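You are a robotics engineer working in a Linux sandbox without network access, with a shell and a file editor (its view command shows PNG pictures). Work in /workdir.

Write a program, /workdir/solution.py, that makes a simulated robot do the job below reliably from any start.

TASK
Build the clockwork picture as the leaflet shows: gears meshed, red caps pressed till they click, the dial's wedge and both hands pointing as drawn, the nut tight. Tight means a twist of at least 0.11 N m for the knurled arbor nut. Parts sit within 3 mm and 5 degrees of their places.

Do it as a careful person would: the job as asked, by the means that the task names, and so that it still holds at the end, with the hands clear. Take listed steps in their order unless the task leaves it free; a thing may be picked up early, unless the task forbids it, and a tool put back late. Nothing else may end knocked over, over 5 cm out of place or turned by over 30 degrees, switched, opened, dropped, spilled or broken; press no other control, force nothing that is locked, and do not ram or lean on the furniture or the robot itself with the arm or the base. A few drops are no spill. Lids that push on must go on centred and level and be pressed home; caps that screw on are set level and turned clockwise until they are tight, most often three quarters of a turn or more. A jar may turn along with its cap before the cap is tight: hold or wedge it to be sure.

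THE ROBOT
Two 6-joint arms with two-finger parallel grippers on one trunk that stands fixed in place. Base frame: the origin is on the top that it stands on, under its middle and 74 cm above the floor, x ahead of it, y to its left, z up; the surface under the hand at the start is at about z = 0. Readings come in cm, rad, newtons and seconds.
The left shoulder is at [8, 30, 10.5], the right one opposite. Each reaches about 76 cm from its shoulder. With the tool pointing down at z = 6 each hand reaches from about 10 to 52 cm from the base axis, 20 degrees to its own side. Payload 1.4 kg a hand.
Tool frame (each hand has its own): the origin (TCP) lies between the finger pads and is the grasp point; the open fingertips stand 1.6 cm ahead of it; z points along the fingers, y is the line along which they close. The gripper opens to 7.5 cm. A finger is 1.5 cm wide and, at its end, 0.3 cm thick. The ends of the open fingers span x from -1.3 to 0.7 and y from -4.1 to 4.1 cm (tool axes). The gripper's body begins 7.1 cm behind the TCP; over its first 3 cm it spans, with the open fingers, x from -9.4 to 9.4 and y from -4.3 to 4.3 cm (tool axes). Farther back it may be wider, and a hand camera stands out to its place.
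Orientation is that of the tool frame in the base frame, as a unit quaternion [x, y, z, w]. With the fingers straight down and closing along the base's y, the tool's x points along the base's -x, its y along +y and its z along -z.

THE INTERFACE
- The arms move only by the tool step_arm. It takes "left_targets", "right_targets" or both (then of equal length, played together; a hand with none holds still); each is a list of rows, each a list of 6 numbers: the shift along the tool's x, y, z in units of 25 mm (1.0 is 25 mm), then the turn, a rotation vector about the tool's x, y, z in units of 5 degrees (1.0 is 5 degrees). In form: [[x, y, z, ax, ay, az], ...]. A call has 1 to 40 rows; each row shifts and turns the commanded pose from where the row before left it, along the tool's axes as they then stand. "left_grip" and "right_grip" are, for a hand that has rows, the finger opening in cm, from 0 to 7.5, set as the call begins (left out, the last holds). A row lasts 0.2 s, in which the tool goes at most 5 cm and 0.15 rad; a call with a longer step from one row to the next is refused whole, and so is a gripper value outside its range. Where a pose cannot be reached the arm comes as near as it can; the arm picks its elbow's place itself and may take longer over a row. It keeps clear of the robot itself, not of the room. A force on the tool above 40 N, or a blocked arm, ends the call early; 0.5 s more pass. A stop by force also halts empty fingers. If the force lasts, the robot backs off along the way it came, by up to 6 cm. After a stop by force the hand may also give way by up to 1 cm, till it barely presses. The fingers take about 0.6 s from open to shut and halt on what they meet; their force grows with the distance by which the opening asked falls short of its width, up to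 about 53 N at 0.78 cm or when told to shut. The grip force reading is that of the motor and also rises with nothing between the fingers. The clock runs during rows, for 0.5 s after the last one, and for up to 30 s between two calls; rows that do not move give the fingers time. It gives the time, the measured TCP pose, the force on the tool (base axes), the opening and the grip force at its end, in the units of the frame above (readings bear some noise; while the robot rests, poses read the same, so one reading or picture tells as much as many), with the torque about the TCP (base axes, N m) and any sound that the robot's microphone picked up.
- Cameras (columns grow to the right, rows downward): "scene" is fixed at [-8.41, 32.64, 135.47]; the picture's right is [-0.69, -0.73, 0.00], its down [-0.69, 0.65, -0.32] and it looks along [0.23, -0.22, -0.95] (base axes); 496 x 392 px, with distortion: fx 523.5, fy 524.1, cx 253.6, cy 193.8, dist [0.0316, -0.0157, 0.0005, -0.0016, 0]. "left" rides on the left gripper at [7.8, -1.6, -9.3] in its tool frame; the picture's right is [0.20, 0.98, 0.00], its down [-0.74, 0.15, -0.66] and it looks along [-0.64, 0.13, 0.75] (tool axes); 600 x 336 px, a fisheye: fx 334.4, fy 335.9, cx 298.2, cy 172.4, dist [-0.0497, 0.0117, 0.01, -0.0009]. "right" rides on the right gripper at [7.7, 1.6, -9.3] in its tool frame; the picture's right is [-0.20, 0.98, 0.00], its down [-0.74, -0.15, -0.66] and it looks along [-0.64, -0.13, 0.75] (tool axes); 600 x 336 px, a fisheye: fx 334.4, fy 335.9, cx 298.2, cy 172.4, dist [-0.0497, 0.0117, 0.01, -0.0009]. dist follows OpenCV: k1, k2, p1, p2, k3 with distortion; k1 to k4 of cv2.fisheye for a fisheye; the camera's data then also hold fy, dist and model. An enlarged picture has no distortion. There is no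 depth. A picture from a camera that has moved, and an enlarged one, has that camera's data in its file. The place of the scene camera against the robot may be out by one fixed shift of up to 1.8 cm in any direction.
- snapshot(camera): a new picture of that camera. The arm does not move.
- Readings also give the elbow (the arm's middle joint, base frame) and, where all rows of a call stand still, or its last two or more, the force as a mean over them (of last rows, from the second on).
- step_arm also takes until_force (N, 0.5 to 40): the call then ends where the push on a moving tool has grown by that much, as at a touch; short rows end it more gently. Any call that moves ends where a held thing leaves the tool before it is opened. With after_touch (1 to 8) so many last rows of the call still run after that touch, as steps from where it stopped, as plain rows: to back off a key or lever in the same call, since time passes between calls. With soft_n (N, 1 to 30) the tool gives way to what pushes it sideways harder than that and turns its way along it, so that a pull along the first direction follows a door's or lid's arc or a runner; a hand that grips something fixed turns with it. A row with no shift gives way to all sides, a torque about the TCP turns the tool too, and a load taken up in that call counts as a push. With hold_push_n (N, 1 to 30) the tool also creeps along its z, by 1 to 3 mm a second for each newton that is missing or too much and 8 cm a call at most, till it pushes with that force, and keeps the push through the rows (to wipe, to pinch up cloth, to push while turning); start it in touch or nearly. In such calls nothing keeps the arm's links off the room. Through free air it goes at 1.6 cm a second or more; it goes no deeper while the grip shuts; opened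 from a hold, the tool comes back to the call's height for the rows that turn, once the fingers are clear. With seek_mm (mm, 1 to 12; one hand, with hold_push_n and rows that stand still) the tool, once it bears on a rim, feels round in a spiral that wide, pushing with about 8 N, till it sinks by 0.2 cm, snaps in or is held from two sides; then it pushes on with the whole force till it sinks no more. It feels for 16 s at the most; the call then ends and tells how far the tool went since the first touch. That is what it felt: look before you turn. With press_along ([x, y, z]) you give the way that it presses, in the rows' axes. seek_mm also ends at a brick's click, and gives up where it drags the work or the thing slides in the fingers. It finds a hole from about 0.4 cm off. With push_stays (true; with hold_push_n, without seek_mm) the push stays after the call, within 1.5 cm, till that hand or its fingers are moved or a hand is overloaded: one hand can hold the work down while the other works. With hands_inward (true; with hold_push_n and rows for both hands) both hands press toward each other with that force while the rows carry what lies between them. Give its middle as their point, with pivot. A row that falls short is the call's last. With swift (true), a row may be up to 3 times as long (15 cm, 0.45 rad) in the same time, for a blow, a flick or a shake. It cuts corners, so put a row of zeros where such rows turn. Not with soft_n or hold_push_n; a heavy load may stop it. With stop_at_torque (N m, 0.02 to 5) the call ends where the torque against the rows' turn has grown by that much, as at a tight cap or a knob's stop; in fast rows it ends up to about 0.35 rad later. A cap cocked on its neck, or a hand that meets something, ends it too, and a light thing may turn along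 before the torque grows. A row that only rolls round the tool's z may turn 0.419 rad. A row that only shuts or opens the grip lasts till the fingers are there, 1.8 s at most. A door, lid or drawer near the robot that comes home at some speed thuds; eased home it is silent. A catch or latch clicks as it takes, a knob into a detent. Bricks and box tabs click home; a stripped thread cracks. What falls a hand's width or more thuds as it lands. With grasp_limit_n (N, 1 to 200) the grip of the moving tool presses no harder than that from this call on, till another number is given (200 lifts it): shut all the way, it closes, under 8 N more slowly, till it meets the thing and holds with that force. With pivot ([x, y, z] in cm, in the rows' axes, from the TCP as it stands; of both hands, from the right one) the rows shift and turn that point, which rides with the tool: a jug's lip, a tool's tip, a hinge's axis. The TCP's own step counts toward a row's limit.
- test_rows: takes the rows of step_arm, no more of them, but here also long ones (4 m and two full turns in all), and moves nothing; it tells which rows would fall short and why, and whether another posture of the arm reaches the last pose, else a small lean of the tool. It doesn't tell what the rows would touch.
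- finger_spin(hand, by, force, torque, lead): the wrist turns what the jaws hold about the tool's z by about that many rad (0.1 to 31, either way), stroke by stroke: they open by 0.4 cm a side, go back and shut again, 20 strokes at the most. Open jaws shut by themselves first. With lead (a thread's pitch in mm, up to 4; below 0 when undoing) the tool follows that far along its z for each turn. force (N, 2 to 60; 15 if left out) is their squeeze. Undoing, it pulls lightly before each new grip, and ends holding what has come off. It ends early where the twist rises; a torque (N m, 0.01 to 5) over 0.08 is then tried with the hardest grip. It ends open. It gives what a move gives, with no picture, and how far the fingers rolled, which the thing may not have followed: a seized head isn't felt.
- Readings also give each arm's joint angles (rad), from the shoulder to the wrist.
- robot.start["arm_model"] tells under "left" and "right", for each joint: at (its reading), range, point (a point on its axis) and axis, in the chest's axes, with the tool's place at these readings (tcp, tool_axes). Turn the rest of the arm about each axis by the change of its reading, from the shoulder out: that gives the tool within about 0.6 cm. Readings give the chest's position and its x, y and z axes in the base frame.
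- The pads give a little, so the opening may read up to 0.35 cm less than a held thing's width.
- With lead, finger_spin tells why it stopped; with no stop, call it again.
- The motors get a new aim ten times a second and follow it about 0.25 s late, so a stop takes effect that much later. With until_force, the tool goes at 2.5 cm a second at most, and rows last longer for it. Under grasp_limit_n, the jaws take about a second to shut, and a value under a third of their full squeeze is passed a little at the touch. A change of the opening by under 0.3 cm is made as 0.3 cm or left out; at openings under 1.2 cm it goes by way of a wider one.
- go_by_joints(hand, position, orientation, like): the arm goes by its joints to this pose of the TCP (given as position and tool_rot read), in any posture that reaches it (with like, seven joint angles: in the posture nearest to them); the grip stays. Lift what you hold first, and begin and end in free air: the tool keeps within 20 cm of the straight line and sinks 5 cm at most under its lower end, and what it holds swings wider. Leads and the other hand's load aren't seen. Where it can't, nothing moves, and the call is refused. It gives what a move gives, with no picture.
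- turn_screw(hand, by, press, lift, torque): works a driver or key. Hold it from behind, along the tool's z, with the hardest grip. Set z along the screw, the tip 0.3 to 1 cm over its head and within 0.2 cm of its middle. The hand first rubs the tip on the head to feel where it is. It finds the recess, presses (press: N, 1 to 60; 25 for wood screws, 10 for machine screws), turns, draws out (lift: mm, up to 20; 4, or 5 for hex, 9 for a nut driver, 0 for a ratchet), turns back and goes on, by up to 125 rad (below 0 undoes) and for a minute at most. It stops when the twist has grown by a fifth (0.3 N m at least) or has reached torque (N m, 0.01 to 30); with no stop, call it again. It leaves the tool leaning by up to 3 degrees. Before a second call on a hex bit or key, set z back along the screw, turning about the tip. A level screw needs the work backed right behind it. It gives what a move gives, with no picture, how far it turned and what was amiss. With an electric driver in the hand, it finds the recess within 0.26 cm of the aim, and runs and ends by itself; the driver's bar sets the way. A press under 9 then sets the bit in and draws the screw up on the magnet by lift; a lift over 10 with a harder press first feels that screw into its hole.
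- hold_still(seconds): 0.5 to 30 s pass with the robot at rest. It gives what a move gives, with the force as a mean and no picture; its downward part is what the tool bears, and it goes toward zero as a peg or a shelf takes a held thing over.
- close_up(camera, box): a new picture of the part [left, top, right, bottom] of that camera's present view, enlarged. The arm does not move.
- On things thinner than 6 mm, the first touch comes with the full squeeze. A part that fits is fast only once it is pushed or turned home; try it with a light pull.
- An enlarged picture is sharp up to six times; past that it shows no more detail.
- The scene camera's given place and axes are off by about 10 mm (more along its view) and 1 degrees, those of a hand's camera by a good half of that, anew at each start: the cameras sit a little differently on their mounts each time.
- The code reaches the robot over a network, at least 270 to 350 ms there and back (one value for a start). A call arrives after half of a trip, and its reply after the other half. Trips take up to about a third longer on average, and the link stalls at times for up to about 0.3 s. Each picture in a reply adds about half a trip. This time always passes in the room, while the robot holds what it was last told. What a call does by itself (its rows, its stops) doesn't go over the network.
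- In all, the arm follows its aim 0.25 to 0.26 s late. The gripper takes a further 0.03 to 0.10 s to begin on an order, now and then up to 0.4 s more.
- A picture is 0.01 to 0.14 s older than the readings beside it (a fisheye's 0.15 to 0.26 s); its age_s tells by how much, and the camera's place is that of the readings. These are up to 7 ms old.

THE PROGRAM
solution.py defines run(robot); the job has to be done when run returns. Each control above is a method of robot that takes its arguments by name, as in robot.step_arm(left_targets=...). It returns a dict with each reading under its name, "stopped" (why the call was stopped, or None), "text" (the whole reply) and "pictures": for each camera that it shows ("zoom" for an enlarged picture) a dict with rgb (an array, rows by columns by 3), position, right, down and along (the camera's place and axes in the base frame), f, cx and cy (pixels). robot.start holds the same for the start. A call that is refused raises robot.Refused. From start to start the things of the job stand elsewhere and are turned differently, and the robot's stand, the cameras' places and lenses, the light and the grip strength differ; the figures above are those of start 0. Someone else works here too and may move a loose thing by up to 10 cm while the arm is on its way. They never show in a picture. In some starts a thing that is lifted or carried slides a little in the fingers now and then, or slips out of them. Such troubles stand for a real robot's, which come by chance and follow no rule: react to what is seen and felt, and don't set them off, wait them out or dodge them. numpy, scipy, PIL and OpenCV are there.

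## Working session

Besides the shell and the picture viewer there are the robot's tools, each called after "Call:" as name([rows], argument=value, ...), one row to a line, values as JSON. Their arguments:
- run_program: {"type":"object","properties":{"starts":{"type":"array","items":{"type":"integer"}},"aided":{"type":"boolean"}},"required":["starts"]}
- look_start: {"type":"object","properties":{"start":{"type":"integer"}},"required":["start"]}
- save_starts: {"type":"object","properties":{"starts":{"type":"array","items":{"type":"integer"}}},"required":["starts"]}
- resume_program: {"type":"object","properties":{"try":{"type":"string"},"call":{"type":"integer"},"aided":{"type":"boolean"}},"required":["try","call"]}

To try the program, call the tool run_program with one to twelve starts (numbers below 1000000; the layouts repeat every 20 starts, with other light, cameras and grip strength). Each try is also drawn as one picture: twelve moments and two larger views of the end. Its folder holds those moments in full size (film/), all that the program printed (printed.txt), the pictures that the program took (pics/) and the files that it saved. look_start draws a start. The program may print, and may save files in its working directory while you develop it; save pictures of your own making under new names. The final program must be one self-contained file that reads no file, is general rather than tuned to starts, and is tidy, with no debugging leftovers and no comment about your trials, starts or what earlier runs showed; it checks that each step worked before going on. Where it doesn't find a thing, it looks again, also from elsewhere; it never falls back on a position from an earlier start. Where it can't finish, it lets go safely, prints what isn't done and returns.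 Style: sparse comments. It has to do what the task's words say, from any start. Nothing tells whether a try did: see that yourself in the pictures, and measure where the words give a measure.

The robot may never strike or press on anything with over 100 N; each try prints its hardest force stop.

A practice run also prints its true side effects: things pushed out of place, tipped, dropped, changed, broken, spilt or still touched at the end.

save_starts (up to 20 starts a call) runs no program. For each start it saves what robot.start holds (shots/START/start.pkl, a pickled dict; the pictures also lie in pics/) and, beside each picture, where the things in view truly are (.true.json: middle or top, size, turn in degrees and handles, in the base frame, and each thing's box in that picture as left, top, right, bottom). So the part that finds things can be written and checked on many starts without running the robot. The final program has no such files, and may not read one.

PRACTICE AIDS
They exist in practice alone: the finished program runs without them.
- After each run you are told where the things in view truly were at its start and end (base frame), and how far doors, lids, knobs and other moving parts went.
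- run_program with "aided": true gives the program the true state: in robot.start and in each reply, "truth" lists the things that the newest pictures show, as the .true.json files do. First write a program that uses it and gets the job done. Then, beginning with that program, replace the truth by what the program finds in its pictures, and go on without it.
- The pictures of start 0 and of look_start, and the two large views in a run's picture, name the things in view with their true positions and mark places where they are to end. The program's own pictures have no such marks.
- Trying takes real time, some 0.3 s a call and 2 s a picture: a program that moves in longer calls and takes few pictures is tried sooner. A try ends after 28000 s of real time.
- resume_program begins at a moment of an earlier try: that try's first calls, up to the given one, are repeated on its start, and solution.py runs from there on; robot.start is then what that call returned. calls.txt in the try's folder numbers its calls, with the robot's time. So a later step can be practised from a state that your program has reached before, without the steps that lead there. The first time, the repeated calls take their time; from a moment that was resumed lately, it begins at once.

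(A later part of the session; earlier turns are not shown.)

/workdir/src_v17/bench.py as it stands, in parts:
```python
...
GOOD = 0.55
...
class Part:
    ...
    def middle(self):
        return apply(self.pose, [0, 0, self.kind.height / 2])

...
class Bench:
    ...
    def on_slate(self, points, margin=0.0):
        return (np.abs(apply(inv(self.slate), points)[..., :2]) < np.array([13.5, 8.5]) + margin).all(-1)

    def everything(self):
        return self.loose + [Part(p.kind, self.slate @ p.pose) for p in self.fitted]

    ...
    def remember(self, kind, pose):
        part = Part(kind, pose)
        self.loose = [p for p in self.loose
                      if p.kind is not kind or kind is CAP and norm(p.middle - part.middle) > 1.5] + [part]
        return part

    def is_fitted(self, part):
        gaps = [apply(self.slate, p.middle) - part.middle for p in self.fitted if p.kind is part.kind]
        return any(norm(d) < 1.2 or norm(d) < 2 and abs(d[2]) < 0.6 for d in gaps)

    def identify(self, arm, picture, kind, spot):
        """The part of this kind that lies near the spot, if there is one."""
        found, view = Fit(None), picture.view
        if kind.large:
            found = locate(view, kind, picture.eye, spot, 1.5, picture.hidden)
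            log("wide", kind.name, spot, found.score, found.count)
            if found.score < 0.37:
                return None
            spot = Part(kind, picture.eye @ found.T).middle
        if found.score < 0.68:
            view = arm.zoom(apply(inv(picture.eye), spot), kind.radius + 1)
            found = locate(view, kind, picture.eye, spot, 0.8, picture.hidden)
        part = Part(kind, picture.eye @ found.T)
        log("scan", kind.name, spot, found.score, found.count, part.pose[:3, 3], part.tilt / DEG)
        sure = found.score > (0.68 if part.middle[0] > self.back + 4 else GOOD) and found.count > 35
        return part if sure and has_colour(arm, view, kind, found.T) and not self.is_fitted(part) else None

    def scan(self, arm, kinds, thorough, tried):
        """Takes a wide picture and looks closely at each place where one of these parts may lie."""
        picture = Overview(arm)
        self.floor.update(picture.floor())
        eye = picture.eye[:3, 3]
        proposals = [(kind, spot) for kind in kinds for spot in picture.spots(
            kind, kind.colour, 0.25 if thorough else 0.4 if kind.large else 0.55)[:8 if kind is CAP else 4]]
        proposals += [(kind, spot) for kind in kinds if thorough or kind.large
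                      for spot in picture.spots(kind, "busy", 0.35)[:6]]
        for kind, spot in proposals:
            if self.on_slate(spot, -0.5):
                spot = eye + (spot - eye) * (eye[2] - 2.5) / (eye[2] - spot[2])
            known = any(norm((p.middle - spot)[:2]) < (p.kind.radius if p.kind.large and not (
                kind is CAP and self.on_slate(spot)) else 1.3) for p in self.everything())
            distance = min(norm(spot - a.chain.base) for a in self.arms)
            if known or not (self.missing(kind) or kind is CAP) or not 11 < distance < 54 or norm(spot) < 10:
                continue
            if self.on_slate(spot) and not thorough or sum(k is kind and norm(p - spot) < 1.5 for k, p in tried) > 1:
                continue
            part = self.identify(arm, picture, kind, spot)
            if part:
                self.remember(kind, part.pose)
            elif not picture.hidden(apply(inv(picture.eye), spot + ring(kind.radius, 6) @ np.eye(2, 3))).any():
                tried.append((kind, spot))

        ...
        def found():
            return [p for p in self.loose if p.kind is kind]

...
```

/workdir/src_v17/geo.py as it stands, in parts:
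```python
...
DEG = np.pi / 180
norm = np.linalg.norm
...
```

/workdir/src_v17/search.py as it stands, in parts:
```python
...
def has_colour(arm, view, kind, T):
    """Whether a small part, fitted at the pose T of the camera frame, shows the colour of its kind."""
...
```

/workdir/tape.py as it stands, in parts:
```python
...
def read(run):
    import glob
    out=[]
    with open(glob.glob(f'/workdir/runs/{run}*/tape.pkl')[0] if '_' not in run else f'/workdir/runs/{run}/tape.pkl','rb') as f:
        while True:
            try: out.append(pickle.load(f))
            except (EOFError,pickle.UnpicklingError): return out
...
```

```bash
cd /workdir && python - <<'E'
p='src/bench.py'; s=open(p).read()
s=s.replace('''        self.loose = [p for p in self.loose
                      if p.kind is not kind or kind is CAP and norm(p.middle - part.middle) > 1.5] + [part]
''','''        self.loose = [p for p in self.loose if (p.kind is not kind or kind is CAP)
                      and norm(p.middle - part.middle) > (1.5 if p.kind is kind else 0.8)] + [part]
''')
s=s.replace('''        sure = found.score > (0.68 if part.middle[0] > self.back + 4 else GOOD) and found.count > 35
        return part if sure and has_colour(arm, view, kind, found.T) and not self.is_fitted(part) else None
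''','''        sure = found.score > GOOD and found.count > (65 if kind.large else 35)
        if part.middle[0] > self.back + 4:
            sure = sure and found.score > 0.68 and not (kind.large and part.tilt > 25 * DEG)
        return part if sure and has_colour(arm, view, kind, found.T) and not self.is_fitted(part) else None
''')
s=s.replace('''            known = any(norm((p.middle - spot)[:2]) < (p.kind.radius if p.kind.large and not (
                kind is CAP and self.on_slate(spot)) else 1.3) for p in self.everything())
''','''            doubted = [p for p in self.loose if thorough and kind.large and p.kind.large]
            known = any(norm((p.middle - spot)[:2]) < (p.kind.radius if p.kind.large and not (
                kind is CAP and self.on_slate(spot)) else 1.3) for p in self.everything() if p not in doubted)
''')
open(p,'w').write(s)
E
cat src/fit.py | sed -n 1,263p | head -270; python sm.py 022 | tail -30
```

```text
from geo import *


class Shape:
    """Edges of a rigid thing in its own frame, and a height map that says what hides them."""

    def __init__(self):
        self.rows, self.soft, self.cones = [], [], []
        self.heights = None

    def outline(self, poly, z, face=1, step=0.12, colour=(0, 0, 0), wall=True, trim=0.0):
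        """Edge of a level face. The polygon runs anticlockwise round the material."""
        for a, b in zip(poly, np.roll(poly, -1, axis=0)):
            length = norm(b - a)
            t = (b - a) / length
            n = max(1, round((length - 2 * trim) / step))
            side = [t[1], -t[0], 0] if wall else [0, 0, face]
            for s in trim + (np.arange(n) + 0.5) / n * (length - 2 * trim):
                self.rows.append([*(a + s * t), z, *t, 0, 0, 0, face, *side, *colour])

    def circle(self, r, z, at=(0, 0), face=1, hole=False, step=0.12):
        way = -1 if hole else 1
        for d in ring(1, max(12, round(2 * np.pi * r / step))):
            side = [0, 0, face] if hole else [*d, 0]
            self.rows.append([*(at + r * d), z, -way * d[1], way * d[0], 0, 0, 0, face, *side, 0, 0, 0])

    def lathe(self, profile, step=0.07):
        """A convex body of revolution, given as (radius, height) from the bottom's middle to the top's."""
        profile = np.array(profile, float)
        along = unit(np.diff(profile, axis=0))
        for (r, z), s, t in zip(profile[1:-1], along, along[1:]):
            for d in ring(1, max(12, round(2 * np.pi * r / step))):
                row = [*(r * d), z, -d[1], d[0], 0, *(s[1] * d), -s[0], *(t[1] * d), -t[0], 0, 0, 0]
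                (self.rows if s @ t < 0.8 else self.soft).append(row)
        self.cones += [(np.zeros(2), *a, *b) for a, b in zip(profile, profile[1:]) if b[1] > a[1] + 0.01]

    def barrel(self, r, z0, z1, at=(0, 0)):
        self.cones.append((np.array(at, float), r, z0, r, z1))

    def corners(self, poly, z0, z1, step=0.15):
        for before, a, after in zip(np.roll(poly, 1, axis=0), poly, np.roll(poly, -1, axis=0)):
            s, t = unit(a - before), unit(after - a)
            for z in np.arange(z0 + step, z1 - step / 2, step):
                self.rows.append([*a, z, 0, 0, 1, s[1], -s[0], 0, t[1], -t[0], 0, 0, 0, 0])

    def line(self, a, b, step=0.12):
        a, b = np.array(a, float), np.array(b, float)
        n = max(1, round(norm(b - a) / step))
        for s in (np.arange(n) + 0.5) / n:
            self.rows.append([*(a + s * (b - a)), *unit(b - a), 1, 0, 0, 0, 0, -1, 0, 0, 0])

    def solid(self, layers, radius):
        self.span, self.cell = radius + 0.2, 0.02
        n = int(2 * self.span / self.cell)
        self.heights = np.full((n, n), -9, np.float32)
        for poly, z in layers:
            cv2.fillPoly(self.heights, [np.round((poly + self.span) / self.cell * 16).astype(np.int32)], z, shift=4)
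        self.heights = cv2.erode(self.heights, np.ones((5, 5), np.uint8))
        self.top = max(z for _, z in layers)

    def done(self):
        self.rows, self.soft = np.array(self.rows, float), np.array(self.soft, float).reshape(-1, 15)
        return self

    def hides(self, X, eye):
        if self.heights is None or eye[2] < self.top:
            return np.zeros(len(X), bool)
        ray = (eye - X) / np.maximum(eye[2] - X[:, 2:], 1e-3)
        rise = np.maximum(self.top - X[:, 2:], 0) * np.linspace(0.05, 1, 14)
        Q = X[:, None] + ray[:, None] * rise[..., None]
        ij = np.clip(((Q[..., :2] + self.span) / self.cell + 0.5).astype(int), 0, len(self.heights) - 1)
        return (self.heights[ij[..., 1], ij[..., 0]] > Q[..., 2] + 0.02).any(axis=1)

    def visible(self, T):
        """Points, tangents and colour steps of the edges that a camera sees, with T the thing in its frame."""
        eye = inv(T)[:3, 3]
        facing = [[(e[:, k:k + 3] * unit(eye - e[:, :3])).sum(1) for k in (6, 9)] for e in (self.rows, self.soft)]
        e = np.vstack([self.rows[np.maximum(*facing[0]) > 0.08], self.soft[np.multiply(*facing[1]) < 0]])
        X, D, C = [e[:, :3]], [e[:, 3:6]], [e[:, 12:]]
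        for at, r0, z0, r1, z1 in self.cones:
            d = eye[:2] - at
            cosine = (r0 + (r1 - r0) / (z1 - z0) * (eye[2] - z0)) / (norm(d) + 1e-9)
            n = round(np.hypot(r1 - r0, z1 - z0) / 0.08)
            for way in (-1, 1) if abs(cosine) < 0.97 and n else ():
                a = heading(d) + way * np.arccos(cosine)
                ends = np.array([[at[0] + r * np.cos(a), at[1] + r * np.sin(a), z] for r, z in ((r0, z0), (r1, z1))])
                X.append(ends[0] + (np.arange(n)[:, None] + 0.5) / n * (ends[1] - ends[0]))
                D.append(np.tile(way * unit(ends[1] - ends[0]), (n, 1)))
                C.append(np.zeros((n, 3)))
        X, D, C = np.vstack(X), np.vstack(D), np.vstack(C)
        keep = ~self.hides(X, eye)
        return X[keep], D[keep], C[keep]


def hull(points):
    return np.unique(ConvexHull(points).equations.round(4), axis=0)


def prism(poly, z0, z1):
    return hull(np.vstack([np.c_[poly, np.full(len(poly), z)] for z in (z0, z1)]))


def screen(solids):
    """A test for points in the camera frame that lie behind any of the (pose, hull) solids."""
    planes = [np.c_[eq[:, :3] @ T[:3, :3].T, eq[:, 3] - eq[:, :3] @ T[:3, :3].T @ T[:3, 3] - 0.06] for T, eq in solids]

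    def hidden(P):
        out = np.zeros(len(P), bool)
        for eq in planes:
            rate = P @ eq[:, :3].T
            t = -eq[:, 3] / np.where(rate == 0, 1e-9, rate)
            out |= np.where(rate < 0, t, 0).max(axis=1) < np.minimum(np.where(rate < 0, 1, t).min(axis=1), 1)
        return out

    return hidden


class View:
    """An enlarged picture, which is a plain pinhole image."""

    def __init__(self, picture):
        self.rgb, self.f = picture["rgb"], picture["f"]
        self.c = np.array([picture["cx"], picture["cy"]]) - 0.5
        self.size = np.array(self.rgb.shape[1::-1])
        raw = self.rgb.astype(np.float32)
        self.fine = cv2.GaussianBlur(raw, (0, 0), 0.8)
        self.coarse = cv2.GaussianBlur(raw, (0, 0), 1.6)
        self.maps = {}
        self.grain = max(0.25, 1.5 * float(np.median(np.abs(np.diff(self.fine[::3], axis=1)))))

    def edge_map(self, depth, cell=0.07):
        shrink = max(1, round(cell * self.f / depth))
        if shrink not in self.maps:
            self.maps[shrink] = EdgeMap(self, shrink)
        return self.maps[shrink]

    def project(self, X):
        return X[..., :2] / np.maximum(X[..., 2:], 0.3) * self.f + self.c

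    def inside(self, uv, margin=3):
        return ((uv > margin) & (uv < self.size - 1 - margin)).all(axis=-1)

    def sample(self, uv, image=None):
        flat = uv.reshape(len(uv), -1, 2).astype(np.float32)
        got = cv2.remap(self.fine if image is None else image, flat, None, cv2.INTER_LINEAR,
                        borderMode=cv2.BORDER_REPLICATE)
        return got.reshape(uv.shape[:-1] + got.shape[2:])

    def edges(self, uv, n, reach, colour):
        """The three strongest edges across each model edge: their offsets in pixels and their weights."""
        stride = 1.0 if reach <= 9 else 2.0
        s = np.arange(-int(reach / stride) - 2, int(reach / stride) + 3) * stride
        along = np.c_[-n[:, 1], n[:, 0]][:, None, None] * (np.array([-1.5, 0, 1.5]) * stride)[:, None]
        strip = self.sample((uv[:, None] + s[:, None] * n[:, None])[:, :, None] + along,
                            self.fine if stride == 1 else self.coarse)
        profile = strip.mean(axis=2)
        g = (profile[:, 2:] - profile[:, :-2]) / 2
        sideways = norm(strip[:, 1:-1, 2] - strip[:, 1:-1, 0], axis=2) / 3
        size = norm(g, axis=2)
        strength = np.where(colour.any(axis=1)[:, None], -(g * colour[:, None]).sum(2), size)
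        a, b, c = strength[:, :-2], strength[:, 1:-1], strength[:, 2:]
        peak = (b > a) & (b >= c) & (b > 1.5 * self.grain) & (sideways[:, 1:-1] < 0.7 * size[:, 1:-1])
        where = s[2:-2] + stride * 0.5 * (a - c) / np.minimum(a - 2 * b + c, -1e-6)
        floor = 3 * self.grain + 0.012 * profile[:, 2:-2].sum(2) / 3
        nearby = cv2.dilate(b, np.ones((1, 9), np.uint8))
        weight = np.where(peak, b * b / (b * b + floor * floor + np.maximum(nearby * nearby - 2 * b * b, 0)), 0)
        best = np.argsort(-np.where(peak, b, 0), axis=1)[:, :3]
        return np.take_along_axis(where, best, 1), np.take_along_axis(weight, best, 1)


class Fit:
    """A pose in the camera frame, with the share and the number of its edge points that the picture bears out."""

    def __init__(self, T, score=0.0, count=0):
        self.T, self.score, self.count = T, score, count


def best_of(*fits):
    return max(fits, key=lambda f: f.score)


def leading(fits, n):
    return sorted(fits, key=lambda f: -f.score)[:n]


def model_edges(view, shape, T, hidden, limit):
    X, D, C = shape.visible(T)
    P = apply(T, X)
    uv = view.project(P)
    keep = view.inside(uv) & (P[:, 2] > 2)
    if hidden is not None:
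        keep[keep] = ~hidden(P[keep])
    keep = np.flatnonzero(keep)
    if len(keep) > limit:
        keep = keep[np.linspace(0, len(keep) - 1, limit).astype(int)]
    X, P, uv = X[keep], P[keep], uv[keep]
    t = unit(view.project(P + 0.01 * D[keep] @ T[:3, :3].T) - uv)
    return X, uv, np.c_[-t[:, 1], t[:, 0]], C[keep]


def fit(view, shape, T, reaches=(12, 6, 3, 2), hidden=None, prior=None, limit=500):
    """Refines the pose T of a shape in the camera frame by drawing its edges onto those of the picture.

    prior is (pose, 6 x 6 stiffness) over shifts and turns along the camera's axes.
    """
    result = Fit(T)
    for reach in reaches:
        X, uv, n, colour = model_edges(view, shape, T, hidden, limit)
        if len(X) <= 5:
            return Fit(T)
        offsets, weights = view.edges(uv, n, max(reach, 3), colour)
        seen, rows = ((uv - view.c) * n).sum(1)[:, None] + offsets, np.arange(len(X))
        for sigma in reach * np.array([0.7, 0.5, 0.35, 0.3]):
            P = apply(T, X)
            xy = P[:, :2] / P[:, 2:]
            miss = seen - (view.f * (xy * n).sum(1))[:, None]
            pull = weights / (1 + (miss / sigma) ** 2) ** 2
            pick = pull.argmax(axis=1)
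            w, r = pull[rows, pick] / max(1.0, sigma) ** 2, miss[rows, pick]
            grad = np.c_[n, -(xy * n).sum(1)] * (view.f / P[:, 2])[:, None]
            J = np.c_[grad, np.cross(P - T[:3, 3], grad)]
            H, g = J.T @ (J * w[:, None]) + np.diag([3.0, 3, 3, 10, 10, 10]), J.T @ (w * r)
            if prior is not None:
                off = np.r_[prior[0][:3, 3] - T[:3, 3], rotvec(prior[0][:3, :3] @ T[:3, :3].T)]
                H, g = H + prior[1], g + prior[1] @ off
            d = np.linalg.solve(H, g)
            T = frame(rot(d[3:]) @ T[:3, :3], T[:3, 3] + d[:3])
        match = (weights * np.exp(-0.5 * (miss / max(0.9, 0.3 * reach)) ** 2)).max(axis=1)
        result = Fit(T, match.mean(), match.sum())
    return result


class EdgeMap:
    """How strongly each place of a picture looks like an edge of each of 12 directions."""

    def __init__(self, view, shrink):
        self.view, self.shrink = weakref.proxy(view), shrink
        small = cv2.resize(view.fine, None, fx=1 / shrink, fy=1 / shrink, interpolation=cv2.INTER_AREA)
        gx, gy = (cv2.Sobel(small, cv2.CV_32F, a, 1 - a, scale=0.125) for a in (1, 0))
        xx, yy, xy = (gx * gx).sum(2), (gy * gy).sum(2), (gx * gy).sum(2)
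        total = xx + yy + (2 + 2 * view.grain + 0.035 * small.mean(2)) ** 2
        maps = []
        for a in np.arange(12) * 2 * np.pi / 12:
            m = np.maximum(((xx - yy) * np.float32(np.cos(a)) + 2 * xy * np.float32(np.sin(a))) / total, 0)
            maps.append(cv2.GaussianBlur(m * m, (0, 0), 0.7))
        self.maps, self.windows = np.array(maps), {}

    def search(self, shape, T, radius, hidden=None):
        """Slides a posed shape across the picture by up to radius (cm); gives the best score and pose."""
        X, uv, n, _ = model_edges(self.view, shape, T, hidden, 160)
        if len(X) < 12:
            return Fit(T)
        depth = apply(T, X)[:, 2].mean()
        reach = 4 * int(np.ceil(radius * self.view.f / depth / self.shrink / 4))
        if reach not in self.windows:
            padded = np.pad(self.maps, ((0, 0), (reach, reach + 1), (reach, reach + 1)))
            self.windows[reach] = np.lib.stride_tricks.sliding_window_view(padded, (2 * reach + 1,) * 2, (1, 2))
        at = np.round((uv + 0.5) / self.shrink - 0.5).astype(int)
        k = np.round(np.arctan2(n[:, 1], n[:, 0]) / np.pi * 12).astype(int) % 12
        score = self.windows[reach][k, at[:, 1], at[:, 0]].mean(axis=0)
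        i, j = np.unravel_index(score.argmax(), score.shape)
        d = np.array([j - reach, i - reach, 0]) * self.shrink * depth / self.view.f
        return Fit(shifted(T, d), score[i, j], len(X))
022_start8007 |bra@53 |sil@75 |cop@99 |bla@123 [123 black gear is out of reach ] |blu@157 |cap@184 |cap@204 h |cap@244 h |cap@281 h |cap@318 |dia@339 h |hou@379 |min@403 h |nut@447
022_start8009 |bra@59 p3 |sil@87 |cop@108 |bla@129 |blu@153 h |cap@189 |cap@209 h |cap@249 h |cap@290 |cap@311 |dia@336 |hou@360 |min@381 |nut@406
022_start8010 |bra@52 |sil@74 |cop@98 |bla@119 p3 |blu@146 |cap@170 |cap@194 |cap@215 |cap@238 h [269 cap is not where it was ] |cap@289 h |dia@345 |hou@367 |min@390 |nut@413 h
022_start8014 |bra@58 |sil@80 |cop@101 |bla@125 |blu@146 |cap@167 h |cap@208 h [233 cap is not where it was ] |cap@253 h |cap@290 h |cap@327 h |dia@380 p3 |hou@407 h |min@445 h |nut@486 h
022_start8020 |bra@53 |sil@78 [84 silver gear is not where it was ] |cop@109 [118 copper gear left fingers ] |bla@141 p3 |blu@168 p4 |cap@198 |cap@222 |cap@243 |cap@263 |cap@287 h [317 cap left fingers ] h |dia@359 |hou@383 |min@407 h |nut@443
022_start8021 |bra@56 |sil@78 |cop@99 |bla@126 |blu@147 |cap@174 |cap@194 |cap@217 h |cap@262 h |cap@299 h |dia@337 |hou@358 |min@386 |nut@417
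022_start8022 |bra@50 p4 |sil@81 p8 |cop@126 [135 copper gear left fingers ] |bla@165 |blu@189 p6 |cap@225 [244 cap left fingers ] |cap@270 |cap@290 |cap@311 h |cap@361 |dia@392 |hou@413 |min@440 |nut@461
022_start8023 |bra@58 |sil@80 |cop@104 |bla@125 |blu@146 |cap@167 |cap@187 |cap@207 |cap@228 |cap@249 |dia@270 |hou@292 |min@317 |nut@338
022_start8024 |bra@61 p3 |sil@89 |cop@113 [203 copper gear left fingers ] |bla@313 |blu@337 |cap@361 |cap@381 h [391 cap left fingers ] h [449 cap left fingers ] h |cap@504 p4 [534 cap does not go on ] h [554 cap left fingers ] h |cap@613 h |cap@648 |dia@760 [770 dial left fingers ] |hou@793 |min@817 |nut@838
022_start8026 |bra@55 p4 |sil@89 |cop@113 p4 |bla@143 |blu@164 |cap@188 |cap@209 |cap@229 |cap@249 |cap@278 h |dia@329 |hou@351 |min@372 |nut@394
022_start8029 |bra@55 p3 |sil@86 |cop@110 |bla@131 |blu@155 h |cap@191 [199 fingers do not get round cap ] [206 cap is not where it was ] h [246 cap is not where it was ] [249 cap is not where it was ] h [269 cap is not where it was ] h [298 cap is not where it was ] [314 cap is not where it was ] [317 cap is not where it was ] [337 cap is not where it was ] [353 cap is not where it was ] [356 cap is not where it was ] [375 cap is not where it was ] [391 cap is not where it was ] [394 cap is not where it was ] [414 cap is not where it was ] [433 cap is not where it was ] FAILED
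022_start8034 |bra@60 |sil@85 p3 |cop@112 p3 |bla@139 p4 |blu@169 |cap@190 h |cap@230 h |cap@267 h |cap@304 h |cap@341 h [366 cap left fingers ] h [383 cap left fingers ] h |dia@452 |hou@474 h |min@512 h |nut@556 h
```

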